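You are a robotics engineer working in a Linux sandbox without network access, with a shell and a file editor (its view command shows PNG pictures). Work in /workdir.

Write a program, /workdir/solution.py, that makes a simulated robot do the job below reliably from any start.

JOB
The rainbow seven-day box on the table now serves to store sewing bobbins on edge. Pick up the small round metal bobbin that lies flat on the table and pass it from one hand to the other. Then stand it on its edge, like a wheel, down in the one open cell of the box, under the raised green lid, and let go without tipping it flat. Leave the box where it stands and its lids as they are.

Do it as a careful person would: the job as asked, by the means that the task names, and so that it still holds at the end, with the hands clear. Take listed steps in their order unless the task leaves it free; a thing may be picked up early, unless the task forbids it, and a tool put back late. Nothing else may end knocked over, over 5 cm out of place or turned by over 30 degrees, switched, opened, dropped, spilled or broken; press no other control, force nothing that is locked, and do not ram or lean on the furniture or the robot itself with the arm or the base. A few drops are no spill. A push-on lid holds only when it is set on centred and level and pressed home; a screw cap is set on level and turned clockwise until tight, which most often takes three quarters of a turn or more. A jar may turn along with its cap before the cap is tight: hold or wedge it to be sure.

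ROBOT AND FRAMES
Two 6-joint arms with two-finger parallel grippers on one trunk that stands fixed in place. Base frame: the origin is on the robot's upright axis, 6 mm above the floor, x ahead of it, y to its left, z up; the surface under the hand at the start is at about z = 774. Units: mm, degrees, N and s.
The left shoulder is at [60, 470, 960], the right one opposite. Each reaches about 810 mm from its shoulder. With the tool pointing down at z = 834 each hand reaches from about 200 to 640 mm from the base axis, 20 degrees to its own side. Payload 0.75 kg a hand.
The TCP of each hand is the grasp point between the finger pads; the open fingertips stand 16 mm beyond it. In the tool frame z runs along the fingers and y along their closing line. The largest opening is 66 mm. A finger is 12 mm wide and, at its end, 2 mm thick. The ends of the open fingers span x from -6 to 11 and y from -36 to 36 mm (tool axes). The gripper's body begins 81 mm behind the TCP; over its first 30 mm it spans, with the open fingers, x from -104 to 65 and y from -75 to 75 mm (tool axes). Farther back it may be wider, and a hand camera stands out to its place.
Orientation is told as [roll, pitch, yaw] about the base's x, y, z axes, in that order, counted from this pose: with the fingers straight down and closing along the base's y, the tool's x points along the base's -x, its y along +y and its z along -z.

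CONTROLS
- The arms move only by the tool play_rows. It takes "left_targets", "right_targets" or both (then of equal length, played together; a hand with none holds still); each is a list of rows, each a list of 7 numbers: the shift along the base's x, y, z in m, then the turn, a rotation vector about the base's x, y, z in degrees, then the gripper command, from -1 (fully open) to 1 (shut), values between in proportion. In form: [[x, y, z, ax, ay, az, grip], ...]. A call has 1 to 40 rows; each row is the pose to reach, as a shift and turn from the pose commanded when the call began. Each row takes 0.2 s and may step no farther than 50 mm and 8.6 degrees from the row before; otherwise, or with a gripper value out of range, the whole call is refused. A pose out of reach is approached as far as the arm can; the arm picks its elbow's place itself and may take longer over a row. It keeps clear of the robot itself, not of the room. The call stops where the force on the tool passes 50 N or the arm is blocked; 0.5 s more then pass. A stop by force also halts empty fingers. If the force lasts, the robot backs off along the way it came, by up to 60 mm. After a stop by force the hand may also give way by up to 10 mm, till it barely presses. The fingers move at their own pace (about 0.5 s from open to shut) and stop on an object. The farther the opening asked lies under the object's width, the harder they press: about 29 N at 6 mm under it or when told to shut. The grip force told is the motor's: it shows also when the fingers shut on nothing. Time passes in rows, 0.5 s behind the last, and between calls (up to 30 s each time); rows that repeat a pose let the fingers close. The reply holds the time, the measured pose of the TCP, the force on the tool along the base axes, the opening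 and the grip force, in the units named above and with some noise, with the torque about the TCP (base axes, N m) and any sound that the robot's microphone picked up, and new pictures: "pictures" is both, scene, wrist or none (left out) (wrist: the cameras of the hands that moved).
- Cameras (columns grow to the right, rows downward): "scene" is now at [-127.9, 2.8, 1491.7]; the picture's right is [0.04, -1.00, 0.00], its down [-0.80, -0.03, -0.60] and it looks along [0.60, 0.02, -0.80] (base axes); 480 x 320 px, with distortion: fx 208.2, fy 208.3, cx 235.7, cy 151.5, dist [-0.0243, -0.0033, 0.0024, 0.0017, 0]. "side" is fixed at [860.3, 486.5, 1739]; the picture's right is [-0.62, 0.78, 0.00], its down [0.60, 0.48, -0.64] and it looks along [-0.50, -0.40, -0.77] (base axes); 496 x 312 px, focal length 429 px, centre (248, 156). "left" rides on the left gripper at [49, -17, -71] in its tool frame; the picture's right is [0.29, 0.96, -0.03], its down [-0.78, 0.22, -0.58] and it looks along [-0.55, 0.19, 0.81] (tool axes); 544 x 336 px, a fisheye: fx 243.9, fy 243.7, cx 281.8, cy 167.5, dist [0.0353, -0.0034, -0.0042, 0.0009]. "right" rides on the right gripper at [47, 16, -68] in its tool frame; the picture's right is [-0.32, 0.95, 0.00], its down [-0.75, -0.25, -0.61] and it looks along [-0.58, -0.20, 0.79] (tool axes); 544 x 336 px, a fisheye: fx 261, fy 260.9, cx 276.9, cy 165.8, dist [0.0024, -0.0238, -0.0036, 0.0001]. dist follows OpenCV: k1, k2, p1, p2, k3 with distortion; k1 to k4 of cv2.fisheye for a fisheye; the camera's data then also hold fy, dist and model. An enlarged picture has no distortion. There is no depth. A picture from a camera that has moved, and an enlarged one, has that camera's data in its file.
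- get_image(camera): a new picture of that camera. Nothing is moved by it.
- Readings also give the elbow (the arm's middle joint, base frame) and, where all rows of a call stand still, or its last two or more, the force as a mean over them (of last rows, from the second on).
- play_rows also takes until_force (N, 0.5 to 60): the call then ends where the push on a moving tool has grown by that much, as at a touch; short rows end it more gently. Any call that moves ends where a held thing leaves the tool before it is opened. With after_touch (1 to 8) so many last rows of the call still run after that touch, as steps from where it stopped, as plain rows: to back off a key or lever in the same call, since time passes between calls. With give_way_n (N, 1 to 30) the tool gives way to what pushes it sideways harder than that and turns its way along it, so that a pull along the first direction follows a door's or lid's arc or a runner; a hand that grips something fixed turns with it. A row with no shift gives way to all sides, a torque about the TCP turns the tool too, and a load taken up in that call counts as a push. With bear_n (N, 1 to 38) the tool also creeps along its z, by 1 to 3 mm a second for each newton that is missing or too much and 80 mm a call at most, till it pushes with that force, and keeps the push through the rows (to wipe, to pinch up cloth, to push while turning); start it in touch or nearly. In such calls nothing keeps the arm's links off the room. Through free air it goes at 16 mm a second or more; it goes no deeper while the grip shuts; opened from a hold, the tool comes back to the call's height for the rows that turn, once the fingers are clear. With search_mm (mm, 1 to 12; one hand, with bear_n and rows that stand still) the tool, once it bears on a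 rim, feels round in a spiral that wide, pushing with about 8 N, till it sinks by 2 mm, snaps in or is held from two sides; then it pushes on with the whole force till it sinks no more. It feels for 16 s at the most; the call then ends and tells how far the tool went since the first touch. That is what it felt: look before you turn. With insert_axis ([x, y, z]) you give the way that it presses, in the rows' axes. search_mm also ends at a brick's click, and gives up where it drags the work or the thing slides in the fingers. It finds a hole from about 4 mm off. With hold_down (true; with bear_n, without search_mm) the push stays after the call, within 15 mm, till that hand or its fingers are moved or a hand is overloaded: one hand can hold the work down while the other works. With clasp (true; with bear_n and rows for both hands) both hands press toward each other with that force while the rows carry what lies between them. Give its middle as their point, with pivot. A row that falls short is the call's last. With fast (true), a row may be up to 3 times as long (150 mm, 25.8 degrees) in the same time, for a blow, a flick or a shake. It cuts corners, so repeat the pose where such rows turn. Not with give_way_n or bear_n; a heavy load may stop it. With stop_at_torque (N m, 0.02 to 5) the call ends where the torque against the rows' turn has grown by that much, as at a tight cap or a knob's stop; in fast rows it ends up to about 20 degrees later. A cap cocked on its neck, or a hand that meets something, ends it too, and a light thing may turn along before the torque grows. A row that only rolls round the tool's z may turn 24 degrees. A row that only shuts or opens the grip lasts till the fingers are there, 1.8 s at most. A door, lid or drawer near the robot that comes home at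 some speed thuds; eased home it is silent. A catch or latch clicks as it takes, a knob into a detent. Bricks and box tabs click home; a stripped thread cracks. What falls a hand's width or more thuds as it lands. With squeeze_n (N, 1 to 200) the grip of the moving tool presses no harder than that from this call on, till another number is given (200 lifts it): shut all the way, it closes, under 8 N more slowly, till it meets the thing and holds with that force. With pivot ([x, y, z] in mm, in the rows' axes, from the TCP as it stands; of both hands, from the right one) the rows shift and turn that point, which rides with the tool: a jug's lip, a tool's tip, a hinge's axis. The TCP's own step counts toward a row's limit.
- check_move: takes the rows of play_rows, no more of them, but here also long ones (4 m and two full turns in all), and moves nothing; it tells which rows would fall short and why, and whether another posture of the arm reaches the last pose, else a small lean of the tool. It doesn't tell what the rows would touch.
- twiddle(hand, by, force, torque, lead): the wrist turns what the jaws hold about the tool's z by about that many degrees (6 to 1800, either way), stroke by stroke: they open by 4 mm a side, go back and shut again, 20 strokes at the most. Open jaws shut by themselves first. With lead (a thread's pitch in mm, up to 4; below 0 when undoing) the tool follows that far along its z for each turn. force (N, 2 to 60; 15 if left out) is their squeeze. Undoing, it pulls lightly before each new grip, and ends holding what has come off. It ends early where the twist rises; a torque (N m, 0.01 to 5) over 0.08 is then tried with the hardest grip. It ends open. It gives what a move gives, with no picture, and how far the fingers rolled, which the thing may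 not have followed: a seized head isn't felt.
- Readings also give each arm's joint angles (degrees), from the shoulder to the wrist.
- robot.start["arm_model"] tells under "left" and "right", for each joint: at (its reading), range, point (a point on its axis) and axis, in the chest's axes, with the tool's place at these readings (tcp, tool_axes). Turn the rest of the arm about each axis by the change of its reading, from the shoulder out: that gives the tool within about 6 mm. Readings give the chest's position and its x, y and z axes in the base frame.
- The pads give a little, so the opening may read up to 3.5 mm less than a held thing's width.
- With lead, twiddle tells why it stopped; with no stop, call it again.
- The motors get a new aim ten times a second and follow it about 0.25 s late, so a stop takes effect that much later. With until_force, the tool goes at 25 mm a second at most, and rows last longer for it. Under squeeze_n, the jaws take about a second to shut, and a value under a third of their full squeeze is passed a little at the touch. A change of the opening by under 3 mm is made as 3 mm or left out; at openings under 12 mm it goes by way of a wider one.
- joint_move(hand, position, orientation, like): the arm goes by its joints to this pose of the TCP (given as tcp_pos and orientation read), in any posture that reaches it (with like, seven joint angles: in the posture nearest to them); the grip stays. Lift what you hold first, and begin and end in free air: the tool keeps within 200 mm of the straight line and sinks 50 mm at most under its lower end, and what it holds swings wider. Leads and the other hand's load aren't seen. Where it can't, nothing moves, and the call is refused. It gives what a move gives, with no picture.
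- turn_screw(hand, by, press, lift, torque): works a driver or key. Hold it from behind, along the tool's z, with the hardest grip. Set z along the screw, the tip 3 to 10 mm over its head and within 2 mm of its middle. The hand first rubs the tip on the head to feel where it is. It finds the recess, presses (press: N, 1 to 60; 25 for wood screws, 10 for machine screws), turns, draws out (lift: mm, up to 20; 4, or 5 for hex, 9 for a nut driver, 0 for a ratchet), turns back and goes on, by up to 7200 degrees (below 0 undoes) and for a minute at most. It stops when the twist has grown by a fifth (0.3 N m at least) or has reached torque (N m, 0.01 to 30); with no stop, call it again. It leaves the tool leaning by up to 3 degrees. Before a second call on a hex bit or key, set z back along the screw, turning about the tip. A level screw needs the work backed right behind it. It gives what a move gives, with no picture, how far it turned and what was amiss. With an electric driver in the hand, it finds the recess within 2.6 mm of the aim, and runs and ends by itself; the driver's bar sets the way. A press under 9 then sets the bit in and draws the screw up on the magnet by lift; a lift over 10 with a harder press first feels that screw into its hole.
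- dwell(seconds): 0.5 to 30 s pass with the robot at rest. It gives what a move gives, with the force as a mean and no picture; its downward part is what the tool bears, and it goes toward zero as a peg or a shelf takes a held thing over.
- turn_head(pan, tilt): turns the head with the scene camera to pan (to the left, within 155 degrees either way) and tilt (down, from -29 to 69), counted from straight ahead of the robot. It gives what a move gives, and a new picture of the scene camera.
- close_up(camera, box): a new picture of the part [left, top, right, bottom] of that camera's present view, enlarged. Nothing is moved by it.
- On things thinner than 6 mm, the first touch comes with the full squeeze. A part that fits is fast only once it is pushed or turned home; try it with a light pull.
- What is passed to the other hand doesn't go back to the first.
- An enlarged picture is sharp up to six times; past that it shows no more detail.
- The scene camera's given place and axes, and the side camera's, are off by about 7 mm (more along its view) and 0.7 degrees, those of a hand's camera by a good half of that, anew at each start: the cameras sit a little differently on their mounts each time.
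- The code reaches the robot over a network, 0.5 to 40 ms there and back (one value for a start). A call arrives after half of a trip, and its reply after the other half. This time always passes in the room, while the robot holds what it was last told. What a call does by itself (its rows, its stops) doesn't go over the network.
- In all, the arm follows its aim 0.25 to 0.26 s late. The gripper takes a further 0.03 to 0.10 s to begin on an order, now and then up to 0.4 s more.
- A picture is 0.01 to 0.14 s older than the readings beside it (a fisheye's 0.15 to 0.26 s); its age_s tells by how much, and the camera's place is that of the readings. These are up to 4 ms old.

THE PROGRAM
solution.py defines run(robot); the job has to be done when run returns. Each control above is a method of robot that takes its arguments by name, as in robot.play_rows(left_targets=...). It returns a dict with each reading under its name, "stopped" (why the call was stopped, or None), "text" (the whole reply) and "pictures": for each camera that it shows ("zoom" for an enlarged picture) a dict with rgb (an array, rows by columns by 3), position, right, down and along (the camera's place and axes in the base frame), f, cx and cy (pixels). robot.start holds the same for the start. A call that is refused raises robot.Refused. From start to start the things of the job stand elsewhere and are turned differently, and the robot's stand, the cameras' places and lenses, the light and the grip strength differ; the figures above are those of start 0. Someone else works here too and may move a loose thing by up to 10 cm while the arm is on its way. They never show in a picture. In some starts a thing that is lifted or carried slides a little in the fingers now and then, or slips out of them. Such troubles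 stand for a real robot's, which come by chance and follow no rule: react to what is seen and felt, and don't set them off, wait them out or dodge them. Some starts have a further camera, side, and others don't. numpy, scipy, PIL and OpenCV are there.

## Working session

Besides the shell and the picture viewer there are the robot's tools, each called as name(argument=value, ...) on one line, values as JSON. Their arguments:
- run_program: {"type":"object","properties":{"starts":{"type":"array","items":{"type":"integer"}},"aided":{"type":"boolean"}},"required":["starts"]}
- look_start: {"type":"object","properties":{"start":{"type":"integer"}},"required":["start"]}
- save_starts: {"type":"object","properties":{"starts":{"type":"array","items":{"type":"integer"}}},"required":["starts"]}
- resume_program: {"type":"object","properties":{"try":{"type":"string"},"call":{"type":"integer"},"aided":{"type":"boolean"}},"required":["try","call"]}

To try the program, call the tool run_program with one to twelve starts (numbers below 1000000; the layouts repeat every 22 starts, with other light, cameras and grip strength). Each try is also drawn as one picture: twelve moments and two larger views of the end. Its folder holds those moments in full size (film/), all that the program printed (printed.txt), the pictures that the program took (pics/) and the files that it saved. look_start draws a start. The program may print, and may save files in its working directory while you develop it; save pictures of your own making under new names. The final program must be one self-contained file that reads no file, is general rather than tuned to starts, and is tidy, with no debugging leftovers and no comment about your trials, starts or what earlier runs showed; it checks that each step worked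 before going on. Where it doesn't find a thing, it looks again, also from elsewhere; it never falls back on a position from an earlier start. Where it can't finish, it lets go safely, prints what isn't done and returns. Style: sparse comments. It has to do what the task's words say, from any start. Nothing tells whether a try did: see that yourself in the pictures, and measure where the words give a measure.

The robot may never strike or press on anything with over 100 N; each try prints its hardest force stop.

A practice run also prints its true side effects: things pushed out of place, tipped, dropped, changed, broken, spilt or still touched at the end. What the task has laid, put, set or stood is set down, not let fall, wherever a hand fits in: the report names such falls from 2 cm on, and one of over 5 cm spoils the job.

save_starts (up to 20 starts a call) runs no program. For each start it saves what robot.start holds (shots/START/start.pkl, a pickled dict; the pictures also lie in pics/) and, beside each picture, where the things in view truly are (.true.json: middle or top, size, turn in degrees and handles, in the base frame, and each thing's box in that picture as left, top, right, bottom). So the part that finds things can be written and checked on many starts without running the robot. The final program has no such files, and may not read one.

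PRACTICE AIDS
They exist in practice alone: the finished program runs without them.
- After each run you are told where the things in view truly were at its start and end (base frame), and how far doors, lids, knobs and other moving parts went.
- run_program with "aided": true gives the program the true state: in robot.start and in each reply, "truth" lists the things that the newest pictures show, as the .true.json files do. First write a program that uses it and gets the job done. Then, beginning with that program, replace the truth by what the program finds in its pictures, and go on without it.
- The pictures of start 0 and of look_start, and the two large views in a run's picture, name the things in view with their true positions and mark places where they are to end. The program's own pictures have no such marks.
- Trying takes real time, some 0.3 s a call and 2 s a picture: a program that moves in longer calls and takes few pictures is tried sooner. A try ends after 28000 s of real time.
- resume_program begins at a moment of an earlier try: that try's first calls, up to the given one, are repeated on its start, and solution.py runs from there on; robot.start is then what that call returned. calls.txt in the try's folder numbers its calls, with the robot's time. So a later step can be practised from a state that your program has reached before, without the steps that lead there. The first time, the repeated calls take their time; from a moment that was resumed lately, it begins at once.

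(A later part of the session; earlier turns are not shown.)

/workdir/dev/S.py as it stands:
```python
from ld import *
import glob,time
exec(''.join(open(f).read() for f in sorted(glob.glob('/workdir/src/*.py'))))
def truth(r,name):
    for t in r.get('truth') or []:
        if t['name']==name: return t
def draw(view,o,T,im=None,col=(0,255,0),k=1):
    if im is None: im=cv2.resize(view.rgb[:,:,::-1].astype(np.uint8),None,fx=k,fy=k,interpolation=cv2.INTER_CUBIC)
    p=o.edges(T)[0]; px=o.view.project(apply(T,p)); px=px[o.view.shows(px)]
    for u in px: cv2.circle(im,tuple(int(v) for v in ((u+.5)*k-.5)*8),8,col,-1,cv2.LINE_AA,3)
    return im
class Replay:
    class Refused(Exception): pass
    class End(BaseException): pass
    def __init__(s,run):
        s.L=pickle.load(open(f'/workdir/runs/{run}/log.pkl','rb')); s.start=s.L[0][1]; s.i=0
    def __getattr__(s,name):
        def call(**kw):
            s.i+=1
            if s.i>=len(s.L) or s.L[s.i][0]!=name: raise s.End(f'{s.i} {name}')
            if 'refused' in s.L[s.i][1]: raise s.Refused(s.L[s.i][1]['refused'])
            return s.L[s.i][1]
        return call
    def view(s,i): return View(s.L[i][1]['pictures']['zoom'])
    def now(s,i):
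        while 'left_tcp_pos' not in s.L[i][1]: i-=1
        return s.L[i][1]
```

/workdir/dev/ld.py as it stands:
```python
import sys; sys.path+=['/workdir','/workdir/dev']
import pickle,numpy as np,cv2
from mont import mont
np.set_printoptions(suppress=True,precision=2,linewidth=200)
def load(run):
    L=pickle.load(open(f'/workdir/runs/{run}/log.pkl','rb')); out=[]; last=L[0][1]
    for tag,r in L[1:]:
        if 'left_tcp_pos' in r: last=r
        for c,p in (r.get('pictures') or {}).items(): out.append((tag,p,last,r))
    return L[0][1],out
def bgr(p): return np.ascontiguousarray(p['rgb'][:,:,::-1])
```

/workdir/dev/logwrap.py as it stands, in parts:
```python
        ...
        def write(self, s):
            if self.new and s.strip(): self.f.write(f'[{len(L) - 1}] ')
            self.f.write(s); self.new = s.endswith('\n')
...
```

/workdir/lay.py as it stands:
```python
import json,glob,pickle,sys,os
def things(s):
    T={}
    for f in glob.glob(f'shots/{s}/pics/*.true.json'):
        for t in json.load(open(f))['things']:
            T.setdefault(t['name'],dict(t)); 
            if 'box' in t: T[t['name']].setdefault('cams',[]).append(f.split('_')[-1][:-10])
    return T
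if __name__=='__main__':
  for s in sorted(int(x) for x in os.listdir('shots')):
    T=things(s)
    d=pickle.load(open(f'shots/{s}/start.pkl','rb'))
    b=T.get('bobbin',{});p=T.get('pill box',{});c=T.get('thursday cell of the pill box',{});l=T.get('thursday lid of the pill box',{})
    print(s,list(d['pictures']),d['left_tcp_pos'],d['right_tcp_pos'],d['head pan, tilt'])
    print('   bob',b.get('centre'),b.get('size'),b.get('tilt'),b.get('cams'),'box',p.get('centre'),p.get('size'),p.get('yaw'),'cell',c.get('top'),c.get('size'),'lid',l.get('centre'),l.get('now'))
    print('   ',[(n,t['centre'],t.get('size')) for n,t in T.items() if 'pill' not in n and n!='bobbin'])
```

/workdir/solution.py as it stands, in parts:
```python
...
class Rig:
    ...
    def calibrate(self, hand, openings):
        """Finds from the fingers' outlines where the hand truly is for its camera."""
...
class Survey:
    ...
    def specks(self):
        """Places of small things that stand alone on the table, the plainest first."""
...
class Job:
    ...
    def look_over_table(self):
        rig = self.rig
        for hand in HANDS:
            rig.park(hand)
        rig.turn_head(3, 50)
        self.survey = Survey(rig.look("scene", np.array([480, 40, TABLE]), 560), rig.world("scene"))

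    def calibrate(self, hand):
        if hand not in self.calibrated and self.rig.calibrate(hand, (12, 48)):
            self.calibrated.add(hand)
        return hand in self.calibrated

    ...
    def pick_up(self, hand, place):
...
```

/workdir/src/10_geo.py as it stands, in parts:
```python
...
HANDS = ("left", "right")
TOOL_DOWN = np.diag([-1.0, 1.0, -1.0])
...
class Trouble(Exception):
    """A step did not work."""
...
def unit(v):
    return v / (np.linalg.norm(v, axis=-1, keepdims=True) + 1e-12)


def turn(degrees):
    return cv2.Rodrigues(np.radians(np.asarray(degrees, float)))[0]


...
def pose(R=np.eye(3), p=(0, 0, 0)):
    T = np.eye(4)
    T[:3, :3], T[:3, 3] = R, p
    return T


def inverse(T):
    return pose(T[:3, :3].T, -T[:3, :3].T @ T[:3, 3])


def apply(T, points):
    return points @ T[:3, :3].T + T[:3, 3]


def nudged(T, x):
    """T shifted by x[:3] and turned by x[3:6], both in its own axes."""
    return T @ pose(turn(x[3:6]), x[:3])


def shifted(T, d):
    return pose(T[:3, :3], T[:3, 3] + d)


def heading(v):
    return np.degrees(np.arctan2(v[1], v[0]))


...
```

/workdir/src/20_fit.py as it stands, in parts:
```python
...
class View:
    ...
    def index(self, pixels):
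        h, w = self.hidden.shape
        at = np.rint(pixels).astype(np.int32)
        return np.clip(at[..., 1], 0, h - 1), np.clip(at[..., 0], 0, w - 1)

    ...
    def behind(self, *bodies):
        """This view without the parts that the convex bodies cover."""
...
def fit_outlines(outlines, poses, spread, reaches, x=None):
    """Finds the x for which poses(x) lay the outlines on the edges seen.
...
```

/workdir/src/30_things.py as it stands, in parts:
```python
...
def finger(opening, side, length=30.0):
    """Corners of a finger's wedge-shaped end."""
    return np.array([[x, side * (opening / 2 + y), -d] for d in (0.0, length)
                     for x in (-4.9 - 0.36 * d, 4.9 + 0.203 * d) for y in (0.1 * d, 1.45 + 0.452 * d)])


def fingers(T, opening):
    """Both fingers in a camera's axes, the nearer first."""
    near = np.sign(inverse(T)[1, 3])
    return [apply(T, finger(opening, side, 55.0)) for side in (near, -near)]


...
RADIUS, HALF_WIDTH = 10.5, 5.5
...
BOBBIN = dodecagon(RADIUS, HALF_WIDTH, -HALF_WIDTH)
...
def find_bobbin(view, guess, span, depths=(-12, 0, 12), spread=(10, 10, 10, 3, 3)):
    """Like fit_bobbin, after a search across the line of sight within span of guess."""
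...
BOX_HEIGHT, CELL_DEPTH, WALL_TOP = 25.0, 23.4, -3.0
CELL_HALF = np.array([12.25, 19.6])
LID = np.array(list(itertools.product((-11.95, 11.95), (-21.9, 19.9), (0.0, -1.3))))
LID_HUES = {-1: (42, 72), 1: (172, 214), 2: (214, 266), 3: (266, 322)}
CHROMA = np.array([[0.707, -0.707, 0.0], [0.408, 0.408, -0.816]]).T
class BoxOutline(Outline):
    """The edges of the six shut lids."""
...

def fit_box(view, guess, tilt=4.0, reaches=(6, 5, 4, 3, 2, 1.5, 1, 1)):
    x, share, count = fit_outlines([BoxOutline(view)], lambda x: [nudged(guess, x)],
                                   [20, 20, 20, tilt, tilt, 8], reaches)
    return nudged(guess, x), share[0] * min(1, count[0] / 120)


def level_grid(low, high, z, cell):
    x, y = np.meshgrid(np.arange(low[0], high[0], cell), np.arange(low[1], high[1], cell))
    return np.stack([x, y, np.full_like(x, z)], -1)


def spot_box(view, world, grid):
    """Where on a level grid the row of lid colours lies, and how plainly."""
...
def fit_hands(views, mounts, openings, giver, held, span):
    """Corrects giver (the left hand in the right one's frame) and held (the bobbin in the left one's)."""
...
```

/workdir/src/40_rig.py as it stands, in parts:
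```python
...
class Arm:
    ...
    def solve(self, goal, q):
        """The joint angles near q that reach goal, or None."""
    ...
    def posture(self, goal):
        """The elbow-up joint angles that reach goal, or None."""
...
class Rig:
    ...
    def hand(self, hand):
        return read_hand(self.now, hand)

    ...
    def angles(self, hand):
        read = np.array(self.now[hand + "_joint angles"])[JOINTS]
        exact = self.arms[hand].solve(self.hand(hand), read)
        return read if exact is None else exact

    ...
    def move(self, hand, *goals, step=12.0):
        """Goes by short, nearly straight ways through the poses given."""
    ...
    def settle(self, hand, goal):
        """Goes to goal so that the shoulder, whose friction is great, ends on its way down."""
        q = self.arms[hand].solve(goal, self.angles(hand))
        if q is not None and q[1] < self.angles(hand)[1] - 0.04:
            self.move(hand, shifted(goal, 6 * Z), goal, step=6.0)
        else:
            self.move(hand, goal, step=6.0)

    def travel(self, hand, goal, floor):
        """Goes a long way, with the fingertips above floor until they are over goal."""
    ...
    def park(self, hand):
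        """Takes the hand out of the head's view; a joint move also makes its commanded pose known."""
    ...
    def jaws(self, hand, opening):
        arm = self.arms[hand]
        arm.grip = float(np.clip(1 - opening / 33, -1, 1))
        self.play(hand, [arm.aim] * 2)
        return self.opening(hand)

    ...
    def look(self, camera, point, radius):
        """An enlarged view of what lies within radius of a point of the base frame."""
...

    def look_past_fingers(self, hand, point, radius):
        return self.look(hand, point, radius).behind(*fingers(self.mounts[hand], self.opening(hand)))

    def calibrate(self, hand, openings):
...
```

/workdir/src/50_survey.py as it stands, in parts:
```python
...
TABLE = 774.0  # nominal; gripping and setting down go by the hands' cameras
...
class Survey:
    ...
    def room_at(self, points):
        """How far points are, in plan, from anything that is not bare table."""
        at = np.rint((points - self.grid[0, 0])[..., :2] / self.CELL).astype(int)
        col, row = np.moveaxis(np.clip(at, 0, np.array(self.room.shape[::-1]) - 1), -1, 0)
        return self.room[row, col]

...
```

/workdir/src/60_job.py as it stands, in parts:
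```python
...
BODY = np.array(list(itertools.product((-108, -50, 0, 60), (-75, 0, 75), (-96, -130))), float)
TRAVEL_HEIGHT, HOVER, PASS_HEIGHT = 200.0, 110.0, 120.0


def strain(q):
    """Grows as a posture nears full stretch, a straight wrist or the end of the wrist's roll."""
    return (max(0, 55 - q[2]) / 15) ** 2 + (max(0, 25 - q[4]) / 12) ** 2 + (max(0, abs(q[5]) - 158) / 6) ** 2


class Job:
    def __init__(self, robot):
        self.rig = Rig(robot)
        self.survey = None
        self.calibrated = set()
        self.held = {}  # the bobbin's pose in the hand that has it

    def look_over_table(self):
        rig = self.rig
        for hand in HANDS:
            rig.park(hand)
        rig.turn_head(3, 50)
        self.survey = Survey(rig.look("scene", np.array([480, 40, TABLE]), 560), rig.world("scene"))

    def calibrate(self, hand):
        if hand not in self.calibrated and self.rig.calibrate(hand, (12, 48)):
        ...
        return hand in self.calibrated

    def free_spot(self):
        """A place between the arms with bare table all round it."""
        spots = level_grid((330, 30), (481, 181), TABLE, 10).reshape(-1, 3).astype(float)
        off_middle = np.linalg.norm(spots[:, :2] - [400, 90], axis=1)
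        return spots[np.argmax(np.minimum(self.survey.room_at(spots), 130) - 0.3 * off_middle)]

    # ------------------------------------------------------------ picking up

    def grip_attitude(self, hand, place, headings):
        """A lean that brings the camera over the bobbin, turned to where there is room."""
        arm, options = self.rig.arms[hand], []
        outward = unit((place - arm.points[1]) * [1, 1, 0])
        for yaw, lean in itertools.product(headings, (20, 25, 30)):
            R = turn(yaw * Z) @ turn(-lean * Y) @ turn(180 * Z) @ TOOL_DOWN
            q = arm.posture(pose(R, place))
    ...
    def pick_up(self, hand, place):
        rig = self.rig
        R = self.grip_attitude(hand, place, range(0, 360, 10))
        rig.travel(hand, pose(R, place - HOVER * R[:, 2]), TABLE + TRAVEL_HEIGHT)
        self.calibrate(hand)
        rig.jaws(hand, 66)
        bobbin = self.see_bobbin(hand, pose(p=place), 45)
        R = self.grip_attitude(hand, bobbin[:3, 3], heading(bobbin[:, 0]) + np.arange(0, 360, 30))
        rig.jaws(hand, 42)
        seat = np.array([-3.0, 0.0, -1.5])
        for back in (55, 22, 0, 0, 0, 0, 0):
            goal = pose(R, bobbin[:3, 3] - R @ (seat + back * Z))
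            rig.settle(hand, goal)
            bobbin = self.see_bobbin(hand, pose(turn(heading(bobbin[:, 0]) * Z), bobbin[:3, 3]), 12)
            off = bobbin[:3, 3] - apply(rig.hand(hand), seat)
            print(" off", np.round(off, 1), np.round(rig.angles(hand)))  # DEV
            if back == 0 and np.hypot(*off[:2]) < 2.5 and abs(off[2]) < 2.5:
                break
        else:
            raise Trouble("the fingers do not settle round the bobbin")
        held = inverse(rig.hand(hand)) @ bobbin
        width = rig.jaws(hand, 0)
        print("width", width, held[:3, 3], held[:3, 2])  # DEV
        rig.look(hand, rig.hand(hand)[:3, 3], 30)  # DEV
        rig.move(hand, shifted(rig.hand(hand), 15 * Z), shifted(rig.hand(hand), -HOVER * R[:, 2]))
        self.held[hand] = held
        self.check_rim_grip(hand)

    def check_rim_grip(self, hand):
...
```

View /workdir/v/a.png

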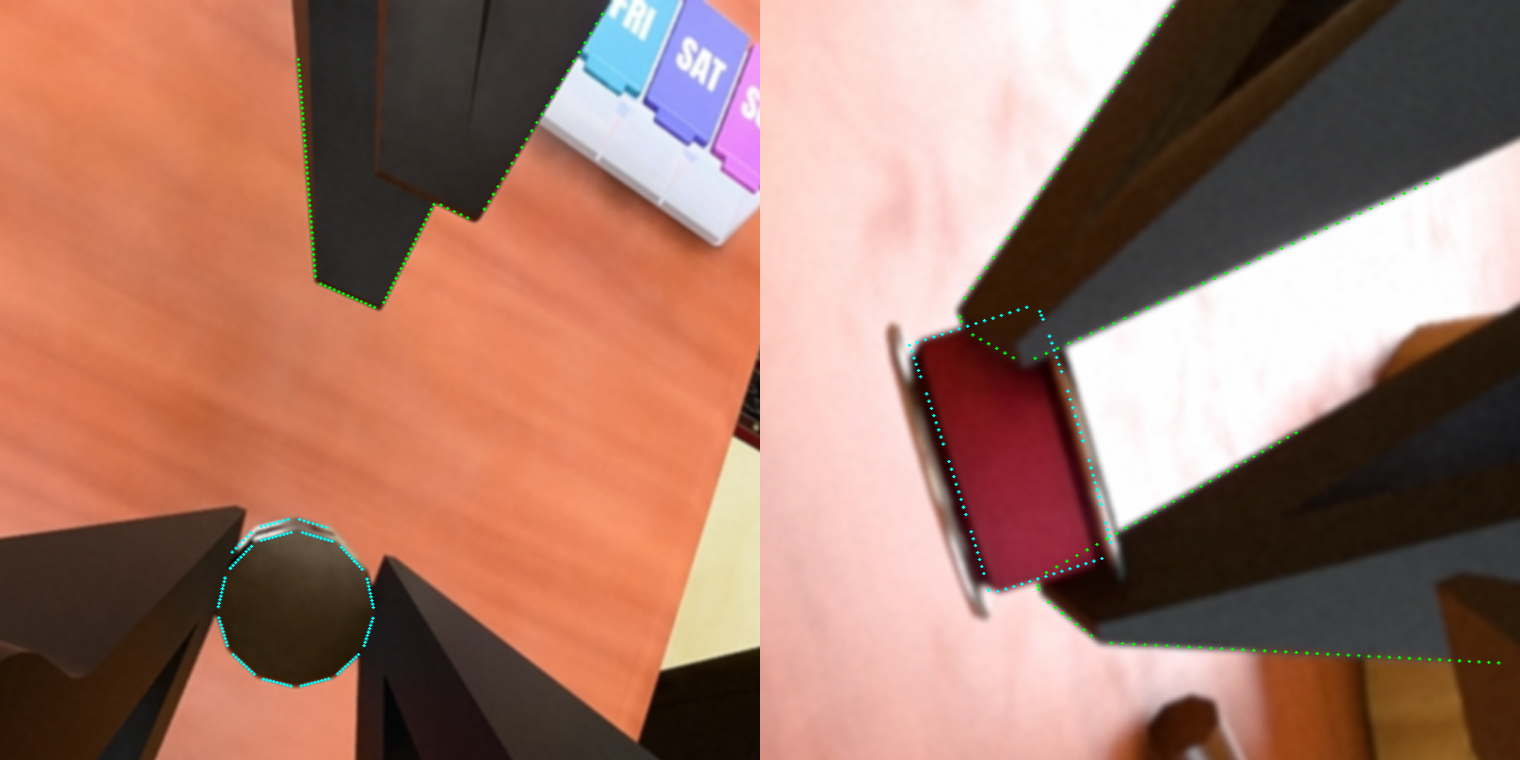

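```bash
cd /workdir && python3 - <<'EOF'
p='/workdir/src/30_things.py'; s=open(p).read()
a=s.index("def fit_box("); b=s.index("def level_grid")
s=s[:a]+'''def fit_box(view, guess, spread, reaches):
    """The box's pose near guess, and the share of its outline that is seen there."""
    best = (guess, 0.0)
    for rise, yaw in itertools.product((0, -0.6, 0.6), (0, -0.8, 0.8)):
        x, share, count = fit_outlines([BoxOutline(view)], lambda x: [nudged(guess, x)], spread, reaches,
                                       [*unit(inverse(guess)[:3, 3]) * rise * spread[2], 0, 0, yaw * spread[5]])
        best = max(best, (nudged(guess, x), share[0] * min(1, count[0] / 70)), key=lambda fit: fit[1])
        if best[1] > 0.75:
            break
    return best


def leeway(points):
    """How far points may shift along the box's x and y, backward and forward, and not touch it."""
    x, y, z = points[points[:, 2] < 40].T
    over_wall = z > WALL_TOP + 1
    sides = np.select([z > 1, over_wall], [np.inf, 13.8], CELL_HALF[0])
    front, back = np.where(over_wall, np.inf, CELL_HALF[1]), CELL_HALF[1] + LID_SLANT * np.maximum(z, 0)
    return np.array([np.max(-sides - x), np.max(-front - y)]), np.array([np.min(sides - x), np.min(back - y)])


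'''+s[b:]
s=s.replace("CELL_HALF = np.array([12.25, 19.6])\n","CELL_HALF = np.array([12.25, 19.6])\nLID_SLANT = 0.6  # the raised lid leans back by at least this much\n")
open(p,'w').write(s)
p='/workdir/src/40_rig.py'; s=open(p).read()
s=s.replace('''    def look_past_fingers(self, hand, point, radius):
        return self.look(hand, point, radius).behind(*fingers(self.mounts[hand], self.opening(hand)))
''','''    def look_past_fingers(self, hand, point, radius, count=2):
        return self.look(hand, point, radius).behind(*fingers(self.mounts[hand], self.opening(hand))[:count])
''')
open(p,'w').write(s)
p='/workdir/src/60_job.py'; s=open(p).read()
s=s.replace("np.array([480, 40, TABLE]), 560)","np.array([440, 60, TABLE]), 370)")
s=s.replace("seat = np.array([-3.0, 0.0, -1.5])","seat = np.array([-2.5, 0.0, -2.8])")
a=s.index("    def free_spot("); b=s.index("    # ------------------------------------------------------------ picking up")
s=s[:a]+'''    def free_spot(self):
        """A place between the arms with bare table all round it."""
        spots = level_grid((330, 0), (481, 171), TABLE, 10.0).reshape(-1, 3)
        off_middle = np.linalg.norm(spots[:, :2] - [400, 80], axis=1)
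        for spot in spots[np.argsort(0.3 * off_middle - np.minimum(self.survey.room_at(spots), 130))]:
            postures = [self.rig.arms[hand].posture(pose(PASSING[hand], spot + PASS_HEIGHT * Z)) for hand in HANDS]
            if all(q is not None and strain(q) < 0.1 for q in postures):
                return spot
        raise Trouble("there is no place where both hands meet")

'''+s[b:]
s=s.replace('''200.0, 110.0, 120.0
''','''200.0, 110.0, 130.0
PASSING = {"left": turn(-45 * X) @ turn(90 * Z) @ TOOL_DOWN, "right": turn(65 * X) @ TOOL_DOWN}
ON_EDGE = turn(90 * X)  # the bobbin's axis along the closing line
''')
s+='''
    # ------------------------------------------------------------ from the left hand to the right

    def taking_pose(self, giver, short):
        """Where the right hand has the bobbin's faces between its tips, so much short of the middle."""
        bobbin = giver @ self.held["left"]
        axis = bobbin[:3, 2] * np.sign(bobbin[:3, 2] @ PASSING["right"][:, 1])
        along = unit(np.cross(giver[:3, 1], axis))
        along *= np.sign(along @ PASSING["right"][:, 2])
        return pose(np.stack([np.cross(axis, along), axis, along], 1), bobbin[:3, 3] - short * along)

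    def see_hands(self, giver, span):
        """The left hand's pose in terms of the right arm's readings."""
        rig = self.rig
        taker = rig.hand("left") @ inverse(giver) @ rig.hand("right")
        ends = np.array([apply(taker, -20 * Z), apply(rig.hand("left"), self.held["left"][:3, 3])])
        views = (rig.look("left", ends.mean(0), np.linalg.norm(ends[0] - ends[1]) / 2 + 18 + span / 2),
                 rig.look("right", apply(giver, -8 * Z), 32 + span))
        between, self.held["left"], share = fit_hands(
            views, [rig.mounts[hand] for hand in HANDS], [rig.opening(hand) for hand in HANDS],
            inverse(rig.hand("right")) @ giver, self.held["left"], span)
        print("hands", share, (rig.hand("right") @ between)[:3, 3] - rig.hand("left")[:3, 3], self.held["left"][:3, 3], self.held["left"][:3, 2])  # DEV
        if np.sort(share)[1:].mean() < 0.45:
            raise Trouble("the hands do not see each other")
        return rig.hand("right") @ between

    def pass_over(self):
        rig, spot = self.rig, self.free_spot()
        short = min((1.5, 4.0), key=lambda short: self.plan_stand(self.box, pose(ON_EDGE, short * Z))[0] + short / 2)
        rig.travel("left", pose(PASSING["left"], spot + PASS_HEIGHT * Z), TABLE + TRAVEL_HEIGHT)
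        self.check_rim_grip("left")
        rig.jaws("right", 34)
        giver = rig.hand("left")
        rig.travel("right", self.taking_pose(giver, 90), TABLE + TRAVEL_HEIGHT)
        for back, span in ((55, 35), (26, 8), (12, 5)) + ((0, 5),) * 6:
            rig.settle("right", self.taking_pose(giver, short + back))
            self.check_width("left", 2 * RADIUS)
            giver = self.see_hands(giver, span)
            off = (inverse(self.taking_pose(giver, short)) @ rig.hand("right"))[:3, 3]
            print(" off", off, short, np.round(rig.angles("right")))  # DEV
            if (np.abs(off) < [1.8, 1.8, 1.2]).all():
                break
        if (np.abs(off) > [3.5, 4.0, 3.0]).any():
            raise Trouble("the right fingers do not settle round the bobbin")
        error = giver @ inverse(rig.hand("left"))
        rig.jaws("right", 0)
        print("width", rig.opening("right"), rig.opening("left"))  # DEV
        self.check_width("right", 2 * HALF_WIDTH)
        giver = self.see_hands(error @ rig.hand("left"), 5)
        held = inverse(rig.hand("right")) @ giver @ self.held["left"]
        print("taken", held[:3, 3], held[:3, 2])  # DEV
        self.held = {"right": pose(ON_EDGE, held[:3, 3] * [1, 0, 1])}
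        rig.jaws("left", 50)
        rig.move("left", rig.hand("left") @ pose(p=[-8, 0, -25]), rig.hand("left") @ pose(p=[-10, 0, -80]))
        self.check_face_grip()
        rig.park("left")

    def check_width(self, hand, width):
        if not width - 5 < self.rig.opening(hand) < width + 2:
            raise Trouble(f"the bobbin is not in the {hand} hand")

    def check_face_grip(self):
        rig, mount = self.rig, self.rig.mounts["right"]
        self.check_width("right", 2 * HALF_WIDTH)
        view = rig.look_past_fingers("right", rig.hand("right")[:3, 3], 28, 1)
        T, share = find_bobbin(view, mount @ self.held["right"], 8, (0,), (3, 3, 0.5, 1.5, 1.5))
        print("in right", rig.opening("right"), (inverse(mount) @ T)[:3, 3], (inverse(mount) @ T)[:3, 2], share)  # DEV
        if share > 0.45:
            self.held["right"] = pose(ON_EDGE, (inverse(mount) @ T)[:3, 3] * [1, 0, 1])

    # ------------------------------------------------------------ into the cell

    def plan_stand(self, box, held):
        """The cost and the attitude, in the box's frame, of the easiest way to stand the bobbin in the cell."""
        arm, options, best = self.rig.arms["right"], [], (np.inf, None)
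        for yaw, lean, cant in itertools.product((0, 90, 180, 270), range(-30, 31, 5), range(-15, 16, 3)):
            R = turn(yaw * Z) @ turn(cant * X) @ turn(lean * Y) @ TOOL_DOWN
            T, play, opening = standing_pose(R, held)
            eye = (T @ inverse(self.rig.mounts["right"]))[:3, 3]
            behind_lid = max(0, (eye[1] - CELL_HALF[1]) / eye[2] - 0.25)
            options.append((np.sum(np.maximum(2.5 - play, 0) ** 2) + (max(0, 17 - opening) / 2) ** 2
                            + 8 * behind_lid + (cant / 9) ** 2 + (lean / 25) ** 2, T))
        for cost, T in sorted(options, key=lambda option: option[0]):
            q = arm.posture(box @ T) if cost < best[0] else None
            if q is not None and cost + strain(q) < best[0] and arm.solve(shifted(box @ T, 50 * Z), q) is not None:
                best = (cost + strain(q), T[:3, :3])
        if best[1] is None:
            raise Trouble("the right hand cannot reach into the cell")
        return best

    def see_box(self, anew):
        rig, box = self.rig, self.box
        view, world = rig.look_past_fingers("right", box[:3, 3], 150 if anew else 70), rig.world("right")
        if anew:
            box, _ = spot_box(view, world, level_grid(box[:3, 3] - 160, box[:3, 3] + 160, box[2, 3], 2.0))
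            T, share = fit_box(view, world @ box, [20, 20, 20, 3, 3, 8], (6, 5, 4, 3, 2, 1.5, 1, 1))
        else:
            T, share = fit_box(view, world @ box, [5, 5, 5, 0.7, 0.7, 2], (4, 3, 2, 1.5, 1, 1))
        print("box", (inverse(world) @ T)[:3, 3], (inverse(world) @ T)[:3, 2], heading((inverse(world) @ T)[:3, 0]), share)  # DEV
        if share < 0.45:
            raise Trouble("the box is not where it was seen")
        self.box = inverse(world) @ T

    def hover_pose(self, goal, height):
        """So high over goal, drawn in toward the shoulder if the arm needs that."""
        arm = self.rig.arms["right"]
        inward = unit((arm.points[1] - goal[:3, 3]) * [1, 1, 0])
        for back in range(0, 100, 10):
            hover = shifted(goal, height * Z + back * inward)
            q = arm.posture(hover)
            if q is not None and q[2] > 35:
                break
        return hover

    def stand_in_cell(self):
        rig = self.rig
        _, R = self.plan_stand(self.box, self.held["right"])
        rig.travel("right", self.hover_pose(self.box @ pose(R), 100), TABLE + PASS_HEIGHT + 20)
        self.see_box(anew=True)
        cost, R = self.plan_stand(self.box, self.held["right"])
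        print("plan", cost, R[:, 0], R[:, 2], standing_pose(R, self.held["right"])[1:])  # DEV
        rig.travel("right", self.hover_pose(self.box @ pose(R), 70), self.box[2, 3] + 80)
        self.check_face_grip()
        self.see_box(anew=False)
        for height in (45, 30, 14, -1):
            stand, play, opening = standing_pose(R, self.held["right"])
            rig.settle("right", self.box @ shifted(stand, height * Z))
            self.check_face_grip()
            self.see_box(anew=False)
            off = (inverse(self.box) @ rig.hand("right"))[:3, 3] - stand[:3, 3]
            print(" off", off, play, opening, np.round(rig.angles("right")))  # DEV
        bobbin = inverse(self.box) @ rig.hand("right") @ self.held["right"]
        print("release", bobbin[:3, 3], bobbin[:3, 2], rig.jaws("right", max(opening, 13)))
        self.held = {}
        self.see_box(anew=False)  # DEV
        rig.move("right", shifted(rig.hand("right"), 20 * self.box[:3, 2]), self.hover_pose(rig.hand("right"), 50), step=6.0)
        self.see_box(anew=False)
        rig.look("right", self.box[:3, 3] - 12 * Z, 30)
        rig.move("right", self.hover_pose(rig.hand("right"), 100))
        rig.park("right")
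        rig.look("scene", self.box[:3, 3], 30)
'''
s=s.replace('''class Job:''','''def standing_pose(R, held):
    """The hand's pose in the box's frame with the bobbin on the floor, its play there, and how far it may open."""
    wheel = apply(held, BOBBIN) @ R.T
    down = (-CELL_DEPTH - wheel[:, 2].min()) * Z

    def room(opening):
        ends = np.array([finger(opening, side, 50.0) for side in (1, -1)])
        edges = np.linspace(ends[:, :4], ends[:, 4:], 101).reshape(-1, 3)
        return leeway(np.vstack([wheel, edges @ R.T]) + down)

    low, high = room(2 * HALF_WIDTH)
    closing = np.abs(R[:2, 1]).argmax()
    opening = min(2 * HALF_WIDTH + 0.75 * (high - low)[closing], 20)
    return pose(R, down + [*(low + high) / 2, 0]), (high - low) / 2, opening


class Job:''')
s=s.replace('''rig.world("scene"))
''','''rig.world("scene"))
        self.box = self.survey.box
''')
open(p,'w').write(s)
EOF
cat > dev/t4.py <<'EOF'
from S import *
import os; os.chdir('/workdir')
from lay import things
class F: pass
for k in range(22):
    r=F(); r.start=pickle.load(open(f'shots/{k}/start.pkl','rb')); job=Job(r); c=things(k)['thursday cell of the pill box']
    box=pose(turn(c['yaw']*Z),np.array(c['top'])+23.4*Z); t0=time.time(); out=[]
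    for short in (1.5,4):
        held=pose(ON_EDGE,short*Z); cost,R=job.plan_stand(box,held); T,play,op=standing_pose(R,held); q=job.rig.arms['right'].posture(box@T)
        out.append(f"{cost:4.1f} {'along ' if abs(R[0,1])>.7 else 'across'} z{R[:2,2].round(2)+0} play{play.round(1)} op{op:4.1f} el{q[2]:3.0f} roll{q[5]:4.0f}")
    print(k,' | '.join(out),round(time.time()-t0,1))
EOF
cd dev; python3 t4.py
```

```text
0  0.7 across z[0.17 0.  ] play[1.8 7.3] op20.0 el 51 roll   7 |  0.7 across z[0.17 0.  ] play[1.8 8.5] op20.0 el 52 roll   7 0.2
1  0.6 across z[0.09 0.  ] play[1.9 7.6] op20.0 el 48 roll  10 |  0.6 across z[0.09 0.  ] play[1.9 8.8] op20.0 el 48 roll  10 0.2
2  0.2 across z[0. 0.] play[2.1 7.9] op20.0 el 97 roll-122 |  0.2 across z[0. 0.] play[2.1 9. ] op20.0 el 97 roll-122 0.2
3  0.2 across z[0. 0.] play[2.1 7.9] op20.0 el103 roll-126 |  0.2 across z[0. 0.] play[2.1 9. ] op20.0 el103 roll-126 0.2
4  0.2 across z[0. 0.] play[2.1 7.9] op20.0 el 89 roll 115 |  0.2 across z[0. 0.] play[2.1 9. ] op20.0 el 89 roll 115 0.2
5  0.2 across z[0. 0.] play[2.1 7.9] op20.0 el 67 roll  -6 |  0.2 across z[0. 0.] play[2.1 9. ] op20.0 el 67 roll  -6 0.2
6  0.2 across z[0. 0.] play[2.1 7.9] op20.0 el 67 roll-127 |  0.2 across z[0. 0.] play[2.1 9. ] op20.0 el 67 roll-127 0.2
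7  6.5 across z[ 0.17 -0.25] play[1.8 3.2] op15.8 el 30 roll -74 |  6.0 across z[ 0.17 -0.25] play[1.8 3.6] op16.4 el 32 roll -74 0.2
8  0.6 across z[-0.09  0.05] play[1.9 7.7] op20.0 el 50 roll 128 |  0.6 across z[-0.09  0.05] play[1.9 8.9] op20.0 el 50 roll 128 0.2
9  0.2 across z[0. 0.] play[2.1 7.9] op20.0 el 55 roll-105 |  0.2 across z[0. 0.] play[2.1 9. ] op20.0 el 55 roll-105 0.2
10  0.2 across z[0. 0.] play[2.1 7.9] op20.0 el 72 roll -50 |  0.2 across z[0. 0.] play[2.1 9. ] op20.0 el 72 roll -50 0.2
11  0.2 across z[0. 0.] play[2.1 7.9] op20.0 el 57 roll  78 |  0.2 across z[0. 0.] play[2.1 9. ] op20.0 el 57 roll  78 0.2
12  1.0 across z[-0.26  0.  ] play[1.8 6.9] op20.0 el 51 roll -36 |  0.9 across z[-0.17  0.05] play[1.8 8.6] op20.0 el 50 roll 148 0.2
13  0.2 across z[0. 0.] play[2.1 7.9] op20.0 el 77 roll -31 |  0.2 across z[0. 0.] play[2.1 9. ] op20.0 el 77 roll -31 0.2
14  1.6 across z[0.   0.16] play[2.1 8.1] op20.0 el 45 roll 101 |  1.6 across z[0.   0.16] play[2.1 9.3] op20.0 el 45 roll 101 0.3
15  0.2 across z[0. 0.] play[2.1 7.9] op20.0 el 93 roll  46 |  0.2 across z[0. 0.] play[2.1 9. ] op20.0 el 93 roll  46 0.2
16  0.2 across z[0. 0.] play[2.1 7.9] op20.0 el 89 roll  57 |  0.2 across z[0. 0.] play[2.1 9. ] op20.0 el 89 roll  57 0.2
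17  0.2 across z[0. 0.] play[2.1 7.9] op20.0 el 83 roll -89 |  0.2 across z[0. 0.] play[2.1 9. ] op20.0 el 83 roll -89 0.2
18  1.3 across z[0.26 0.05] play[1.7 7.1] op20.0 el 49 roll  40 |  1.2 across z[0.26 0.05] play[1.8 8.3] op20.0 el 49 roll  40 0.2
19  2.9 across z[-0.26  0.1 ] play[1.6 7.2] op20.0 el 38 roll -54 |  2.5 across z[-0.26  0.15] play[1.7 8.5] op20.0 el 44 roll -54 0.2
20  0.2 across z[0. 0.] play[2.1 7.9] op20.0 el 63 roll  -9 |  0.2 across z[0. 0.] play[2.1 9. ] op20.0 el 63 roll  -9 0.2
21  0.2 across z[0. 0.] play[2.1 7.9] op20.0 el 66 roll  39 |  0.2 across z[0. 0.] play[2.1 9. ] op20.0 el 66 roll  39 0.2
```

```bash
cd /workdir && cat > dev/p2.py <<'EOF'


def run(robot):
    job = Job(robot); rig = job.rig
    job.look_over_table()
    sp = job.survey.specks(); spot = job.free_spot(); print(sp, spot)
    for s in sp: rig.look('scene', s, 30)
    rig.look('scene', job.box[:3, 3], 110)
    rig.travel('right', pose(turn(45*X)@TOOL_DOWN, spot + [0, -40, 130]), TABLE + 200)
    m = rig.mounts['right']; print(job.calibrate('right'), (inverse(m) @ rig.mounts['right'])[:3, 3])
    rig.park('right')
    job.pick_up('left', sp[0])
    job.pass_over()
    job.stand_in_cell()
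EOF
cat src/*.py dev/p2.py dev/logwrap.py > solution.py; python3 -c "import solution"
```

```text
(no output)
```

run_program(starts=[9], aided=true)

```text
start 9: the program ran to its end; ended at 34 s after 26 calls; force stops 0; side effects: bobbin was dragged, not carried; picture: runs/008_start9/film.png
truly, at the start (base frame, mm): bobbin middle [602.0, 198.0, 788.0], turned -46.0 degrees; thursday cell of the pill box top [378.0, -8.0, 784.0], turned -19.0 degrees; thursday lid of the pill box middle [390.0, 25.0, 824.0], turned to 125.0 degrees (shut 0.0, open 125.0); wednesday lid of the pill box middle [353.0, 0.0, 807.0], turned to -0.0 degrees (shut 0.0, open 125.0); tuesday lid of the pill box middle [329.0, 9.0, 807.0], turned to -0.0 degrees (shut 0.0, open 125.0); friday lid of the pill box middle [403.0, -17.0, 807.0], turned to -0.0 degrees (shut 0.0, open 125.0); monday lid of the pill box middle [304.0, 17.0, 807.0], turned to -0.0 degrees (shut 0.0, open 125.0); saturday lid of the pill box middle [427.0, -26.0, 807.0], turned to -0.0 degrees (shut 0.0, open 125.0); pill box middle [378.0, -8.0, 794.0], turned -19.0 degrees; sunday lid of the pill box middle [452.0, -34.0, 807.0], turned to -0.0 degrees (shut 0.0, open 125.0); sugar loaf slice middle [658.0, 400.0, 800.0], turned -123.0 degrees; saucer middle [658.0, 400.0, 791.0], turned -144.0 degrees; copper jug middle [720.0, 294.0, 864.0], turned -9.0 degrees
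truly, at the end (base frame, mm): bobbin middle [529.0, 241.0, 788.0], turned -46.0 degrees; thursday cell of the pill box top [378.0, -8.0, 784.0], turned -19.0 degrees; copper jug middle [720.0, 294.0, 864.0], turned -9.0 degrees; sugar loaf slice middle [658.0, 400.0, 800.0], turned -123.0 degrees; saucer middle [658.0, 400.0, 791.0], turned -144.0 degrees; thursday lid of the pill box middle [390.0, 25.0, 824.0], turned to 125.0 degrees (shut 0.0, open 125.0); sunday lid of the pill box middle [452.0, -34.0, 807.0], turned to -0.0 degrees (shut 0.0, open 125.0); saturday lid of the pill box middle [427.0, -26.0, 807.0], turned to -0.0 degrees (shut 0.0, open 125.0); friday lid of the pill box middle [403.0, -17.0, 807.0], turned to -0.0 degrees (shut 0.0, open 125.0); pill box middle [378.0, -8.0, 794.0], turned -19.0 degrees; wednesday lid of the pill box middle [353.0, 0.0, 807.0], turned to -0.0 degrees (shut 0.0, open 125.0); tuesday lid of the pill box middle [329.0, 9.0, 807.0], turned to -0.0 degrees (shut 0.0, open 125.0); monday lid of the pill box middle [304.0, 17.0, 807.0], turned to -0.0 degrees (shut 0.0, open 125.0); sugar hammer middle [689.0, 529.0, 793.0], turned -22.0 degrees; sugar loaf middle [988.0, 300.0, 897.0], turned 108.0 degrees
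truly, parts that move: thursday lid of the pill box turns from 0 (shut) to 125 (open) degrees: 125 at the start, 125 to 125 on the way, 125 at the end; wednesday lid of the pill box turns from 0 (shut) to 125 (open) degrees: -0 at the start, -0 to -0 on the way, -0 at the end; tuesday lid of the pill box turns from 0 (shut) to 125 (open) degrees: -0 at the start, -0 to -0 on the way, -0 at the end; friday lid of the pill box turns from 0 (shut) to 125 (open) degrees: -0 at the start, -0 to -0 on the way, -0 at the end; monday lid of the pill box turns from 0 (shut) to 125 (open) degrees: -0 at the start, -0 to -0 on the way, -0 at the end; saturday lid of the pill box turns from 0 (shut) to 125 (open) degrees: -0 at the start, -0 to -0 on the way, -0 at the end; sunday lid of the pill box turns from 0 (shut) to 125 (open) degrees: -0 at the start, -0 to -0 on the way, -0 at the end
<run_path>.Trouble: the bobbin is not where it was seen
```

```bash
cd /workdir && grep -v "^\[[0-9]*\]   " runs/008_start9/out.txt; cat > dev/tr.py <<'EOF'
from S import *
R=Replay(sys.argv[1]); last=None
for i,(n,r) in enumerate(R.L):
    t=truth(r,'bobbin'); b=truth(r,'pill box')
    if t and (t['centre'],t.get('tilt'))!=last:
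        last=(t['centre'],t.get('tilt')); w=R.now(i); print(i,n,w['time'],last,'L',w['left_tcp_pos'],w['left_opening'],'R',w['right_tcp_pos'],w['right_opening'],b and b['centre'])
EOF
cd dev; python3 tr.py 008_start9; cat ../runs/008_start9/printed.txt | head
```

```text
[4] [array([620. , 212.5, 779.5]), array([552.5, 617.5, 779.5]), array([460. , 587.5, 779.5])] [380. 170. 774.]
[14] True [2.66 3.82 0.22]
[23] bobbin [604.2 201.6 789.5] [-0.01 -0.11  0.99] 0.88
[26] bobbin [593.2 199.9 799. ] [-0.  0.  1.] 0.14
[26] Traceback (most recent call last):
  File "solution.py", line 1074, in run
    _run(Log())
    ~~~~^^^^^^^
  File "solution.py", line 1035, in run
    job.pick_up('left', sp[0])
    ~~~~~~~~~~~^^^^^^^^^^^^^^^
  File "solution.py", line 860, in pick_up
    bobbin = self.see_bobbin(hand, pose(turn(heading(bobbin[:, 0]) * Z), bobbin[:3, 3]), 12)
  File "solution.py", line 844, in see_bobbin
    raise Trouble("the bobbin is not where it was seen")
<run_path>.Trouble: the bobbin is not where it was seen
0 start 0.0 ([602.0, 198.0, 788.0], 0) L [356.1, 295.9, 1030.6] 66.0 R [347.9, -61.8, 968.2] 66.0 [378.0, -8.0, 794.0]
25 play_rows 34.4 ([529.0, 241.0, 788.0], 0) L [579.3, 204.4, 850.7] 42.1 R [266.3, -421.6, 1010.8] 47.8 [378.0, -8.0, 794.0]
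<run_path>.Trouble: the bobbin is not where it was seen
```

View /workdir/runs/008_start9/film.png

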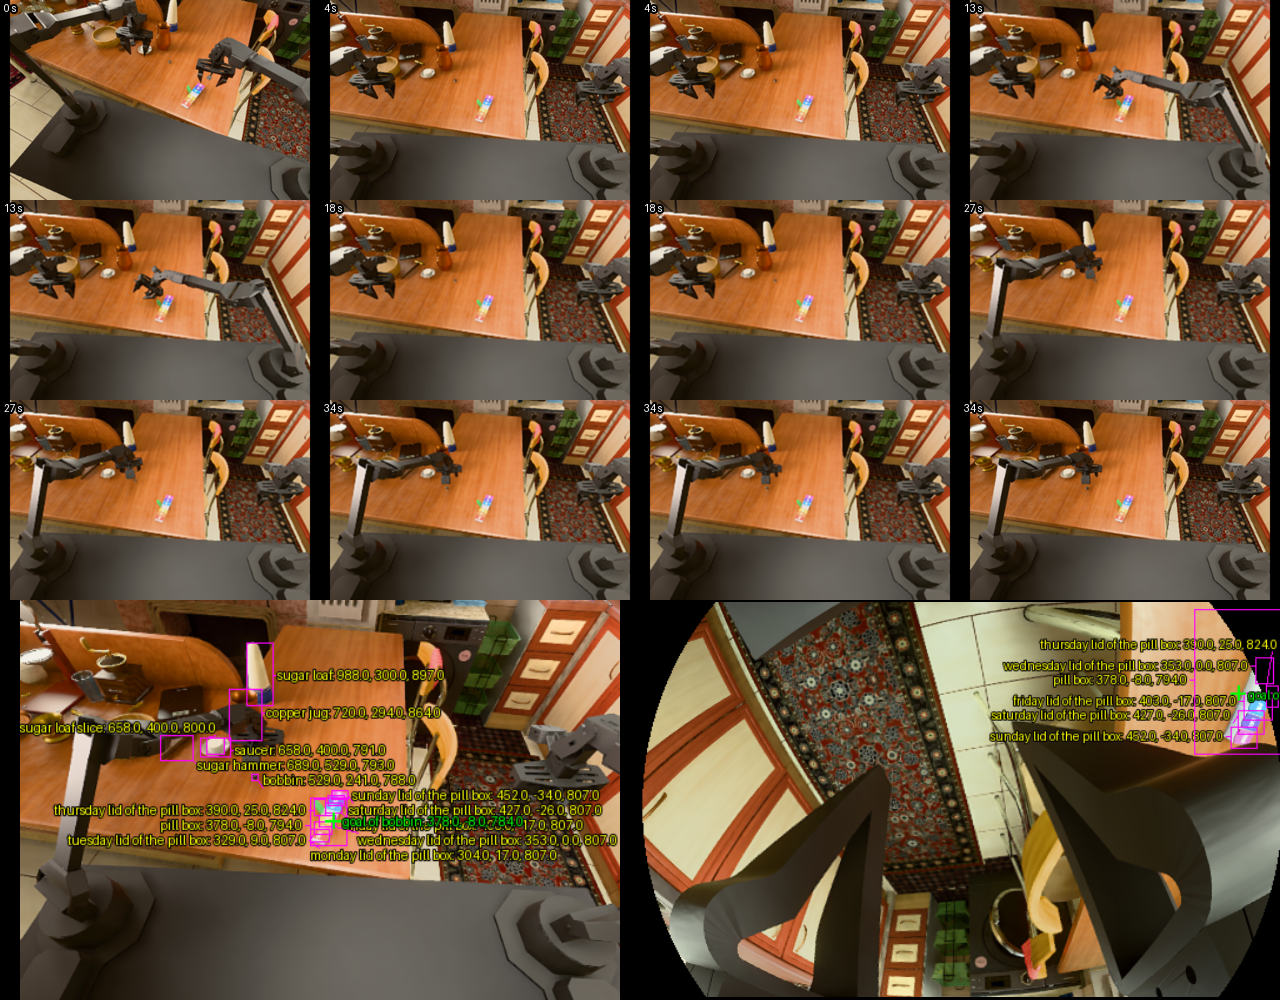

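```bash
cd /workdir && cat > dev/p2.py <<'EOF'


def run(robot):
    job = Job(robot); rig = job.rig
    job.look_over_table()
    sp = job.survey.specks(); spot = job.free_spot(); print(sp, spot)
    for s in sp: rig.look('scene', s, 30)
    rig.look('scene', job.box[:3, 3], 110)
    rig.travel('right', pose(turn(45*X)@TOOL_DOWN, spot + [0, -40, 130]), TABLE + 200)
    m = rig.mounts['right']; print(job.calibrate('right'), (inverse(m) @ rig.mounts['right'])[:3, 3])
    rig.park('right')
    try:
        job.pick_up('left', sp[0])
    except Trouble as e:
        print(e)
        rig.move('left', rig.hand('left') @ pose(p=-170 * Z))
        job.look_over_table()
        job.pick_up('left', job.survey.specks()[0])
    job.pass_over()
    job.stand_in_cell()
EOF
cat src/*.py dev/p2.py dev/logwrap.py > solution.py; python3 -c "import solution"
```

```text
(no output)
```

run_program(starts=[9], aided=true)

```text
start 9: the program ran to its end; ended at 114 s after 90 calls; force stops 0; side effects: none; picture: runs/009_start9/film.png
truly, at the start (base frame, mm): bobbin middle [602.0, 198.0, 788.0], turned -46.0 degrees; thursday cell of the pill box top [378.0, -8.0, 784.0], turned -19.0 degrees; thursday lid of the pill box middle [390.0, 25.0, 824.0], turned to 125.0 degrees (shut 0.0, open 125.0); wednesday lid of the pill box middle [353.0, 0.0, 807.0], turned to -0.0 degrees (shut 0.0, open 125.0); tuesday lid of the pill box middle [329.0, 9.0, 807.0], turned to -0.0 degrees (shut 0.0, open 125.0); friday lid of the pill box middle [403.0, -17.0, 807.0], turned to -0.0 degrees (shut 0.0, open 125.0); monday lid of the pill box middle [304.0, 17.0, 807.0], turned to -0.0 degrees (shut 0.0, open 125.0); saturday lid of the pill box middle [427.0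, -26.0, 807.0], turned to -0.0 degrees (shut 0.0, open 125.0); pill box middle [378.0, -8.0, 794.0], turned -19.0 degrees; sunday lid of the pill box middle [452.0, -34.0, 807.0], turned to -0.0 degrees (shut 0.0, open 125.0); sugar loaf slice middle [658.0, 400.0, 800.0], turned -123.0 degrees; saucer middle [658.0, 400.0, 791.0], turned -144.0 degrees; copper jug middle [720.0, 294.0, 864.0], turned -9.0 degrees
truly, at the end (base frame, mm): bobbin middle [377.0, -6.0, 797.0], turned 161.0 degrees; thursday cell of the pill box top [378.0, -7.0, 784.0], turned -19.0 degrees; sugar loaf slice middle [658.0, 400.0, 800.0], turned -123.0 degrees
truly, parts that move: thursday lid of the pill box turns from 0 (shut) to 125 (open) degrees: 125 at the start, 125 to 125 on the way, 125 at the end; wednesday lid of the pill box turns from 0 (shut) to 125 (open) degrees: -0 at the start, -0 to -0 on the way, -0 at the end; tuesday lid of the pill box turns from 0 (shut) to 125 (open) degrees: -0 at the start, -0 to -0 on the way, -0 at the end; friday lid of the pill box turns from 0 (shut) to 125 (open) degrees: -0 at the start, -0 to -0 on the way, -0 at the end; monday lid of the pill box turns from 0 (shut) to 125 (open) degrees: -0 at the start, -0 to -0 on the way, -0 at the end; saturday lid of the pill box turns from 0 (shut) to 125 (open) degrees: -0 at the start, -0 to -0 on the way, -0 at the end; sunday lid of the pill box turns from 0 (shut) to 125 (open) degrees: -0 at the start, -0 to -0 on the way, -0 at the end
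[86] box [376.7  -12.16 810.73] [ 0.04 -0.    1.  ] -18.674589889721407 0.8786574346890617
```

```bash
cd /workdir && grep -v "^  " runs/009_start9/out.txt
```

```text
[4] [array([620. , 215. , 779.5]), array([550. , 617.5, 779.5]), array([462.5, 590. , 779.5])] [380. 170. 774.]
[14] True [2.66 3.82 0.21]
[23] bobbin [603.6 201.8 789.8] [ 0.05 -0.09  0.99] 0.87
[26] bobbin [603.7 199.7 788.2] [-0.    0.01  1.  ] 0.93
[26]  off [ 18.6  -4.2 -52.6] [  30.   41.   70.  -11.   51. -148.]
[28] bobbin [603.9 198.7 789.4] [-0.02 -0.06  1.  ] 0.94
[28]  off [  7.1  -1.5 -20. ] [  30.   46.   67.  -12.   49. -148.]
[30] bobbin [604.3 198.3 788.6] [-0.01 -0.07  1.  ] 0.9
[30]  off [-0.6 -0.7 -0.5] [  30.   49.   65.  -12.   48. -148.]
[31] width 19.8 [-3.18  0.79 -2.47] [ 0.34  0.07 -0.94]
[34] held 19.8 [-3.16 -0.06 -3.53] [ 0.33  0.05 -0.94] 0.90509766
[38] held 19.8 [-1.2   0.1  -6.07] [ 0.41 -0.14 -0.9 ] 0.84344095
[44] hands [0.85 0.91 0.76 0.71] [12.11 -5.21 13.63] [-3.1  -0.23 -4.12] [ 0.46  0.04 -0.89]
[44]  off [ 15.37  -3.51 -46.18] 1.5 [ 50.  42.  76.  93.  37. -12.]
[47] hands [0.86 0.89 0.69 0.77] [12.37 -5.69 13.38] [-3.04 -0.39 -4.32] [ 0.48  0.09 -0.88]
[47]  off [  0.28   1.14 -25.77] 1.5 [ 49.  50.  64.  91.  43. -18.]
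[50] hands [0.88 0.88 0.89 0.74] [12.31 -5.91 12.58] [-3.03 -0.44 -4.15] [ 0.44  0.1  -0.89]
[50]  off [  0.64   0.86 -12.81] 1.5 [ 50.  52.  61.  91.  42. -19.]
[53] hands [0.85 0.9  0.94 0.91] [11.69 -6.28 11.21] [-3.13 -0.48 -4.02] [ 0.44  0.1  -0.89]
[53]  off [-0.3   1.93 -0.3 ] 1.5 [ 51.  54.  55.  84.  41. -12.]
[56] hands [0.85 0.9  0.92 0.88] [11.69 -6.   11.66] [-3.12 -0.46 -4.06] [ 0.44  0.1  -0.89]
[56]  off [ 0.46 -1.   -0.27] 1.5 [ 51.  54.  55.  82.  41. -10.]
[57] width 10.4 19.8
[59] hands [0.93 0.92 0.92 0.93] [11.37 -6.4  11.57] [-3.29 -0.31 -3.73] [ 0.41  0.07 -0.91]
[59] taken [0.31 0.24 1.45] [ 0.    1.   -0.01]
[62] in right 10.1 [-0.46 -0.51  3.55] [ 0.01 -1.   -0.01] 0.7879651605128473
[66] box [376.21 -13.49 809.62] [0.03 0.   1.  ] -18.557030730915034 0.8503087075777896
[66] plan 0.1538374509304492 [-1.  0.  0.] [ 0.  0. -1.] (array([2.11, 8.78]), 20)
[69] in right 9.9 [ 0.6  -0.31  1.74] [-0.01 -1.    0.  ] 0.6611870774535132
[70] box [375.54 -12.26 810.31] [0.03 0.01 1.  ] -18.541641426000556 0.7122751776549703
[72] in right 9.9 [0.9  0.06 0.81] [-0.02 -1.    0.01] 0.580237021746657
[73] box [377.28 -12.43 810.6 ] [0.04 0.   1.  ] -18.72033136122278 0.7058256570171456
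[73]  off [-2.26 -0.3  44.21] [2.11 7.9 ] 20 [54. 50. 50.  2. 82. 72.]
[75] in right 9.9 [-1.88 -1.42  5.38] [ 0.02 -1.   -0.01] 0.5771252646066717
[76] box [378.01 -12.25 810.68] [0.04 0.01 1.  ] -18.805455175457613 0.7038739804583222
[76]  off [-0.61 -1.46 29.43] [2.11 7.58] 20 [54. 51. 51.  2. 80. 72.]
[78] in right 9.9 [-0.79 -0.61  3.55] [ 0.01 -1.    0.02] 0.552449068553248
[79] box [378.23 -12.07 810.57] [0.04 0.01 1.  ] -18.723466893825602 0.7130254308664239
[79]  off [-0.22 -0.84 13.88] [2.11 9.64] 20 [54. 51. 52.  2. 78. 73.]
[81] in right 9.9 [-0.93 -1.19  4.17] [ 0.02 -1.   -0.03] 0.45861452395782576
[82] box [379.01 -12.36 811.3 ] [0.05 0.03 1.  ] -19.236287490918528 0.679783843019392
[82]  off [-0.69  1.54  0.85] [2.11 8.78] 20 [54. 53. 52.  2. 76. 72.]
[83] release [ -0.53   1.2  -13.01] [ 0.01 -1.   -0.03] 19.8
[84] box [379.05 -12.31 811.8 ] [ 0.05 -0.    1.  ] -18.97690388005074 0.8470204125501635
[86] box [376.7  -12.16 810.73] [ 0.04 -0.    1.  ] -18.674589889721407 0.8786574346890617
```

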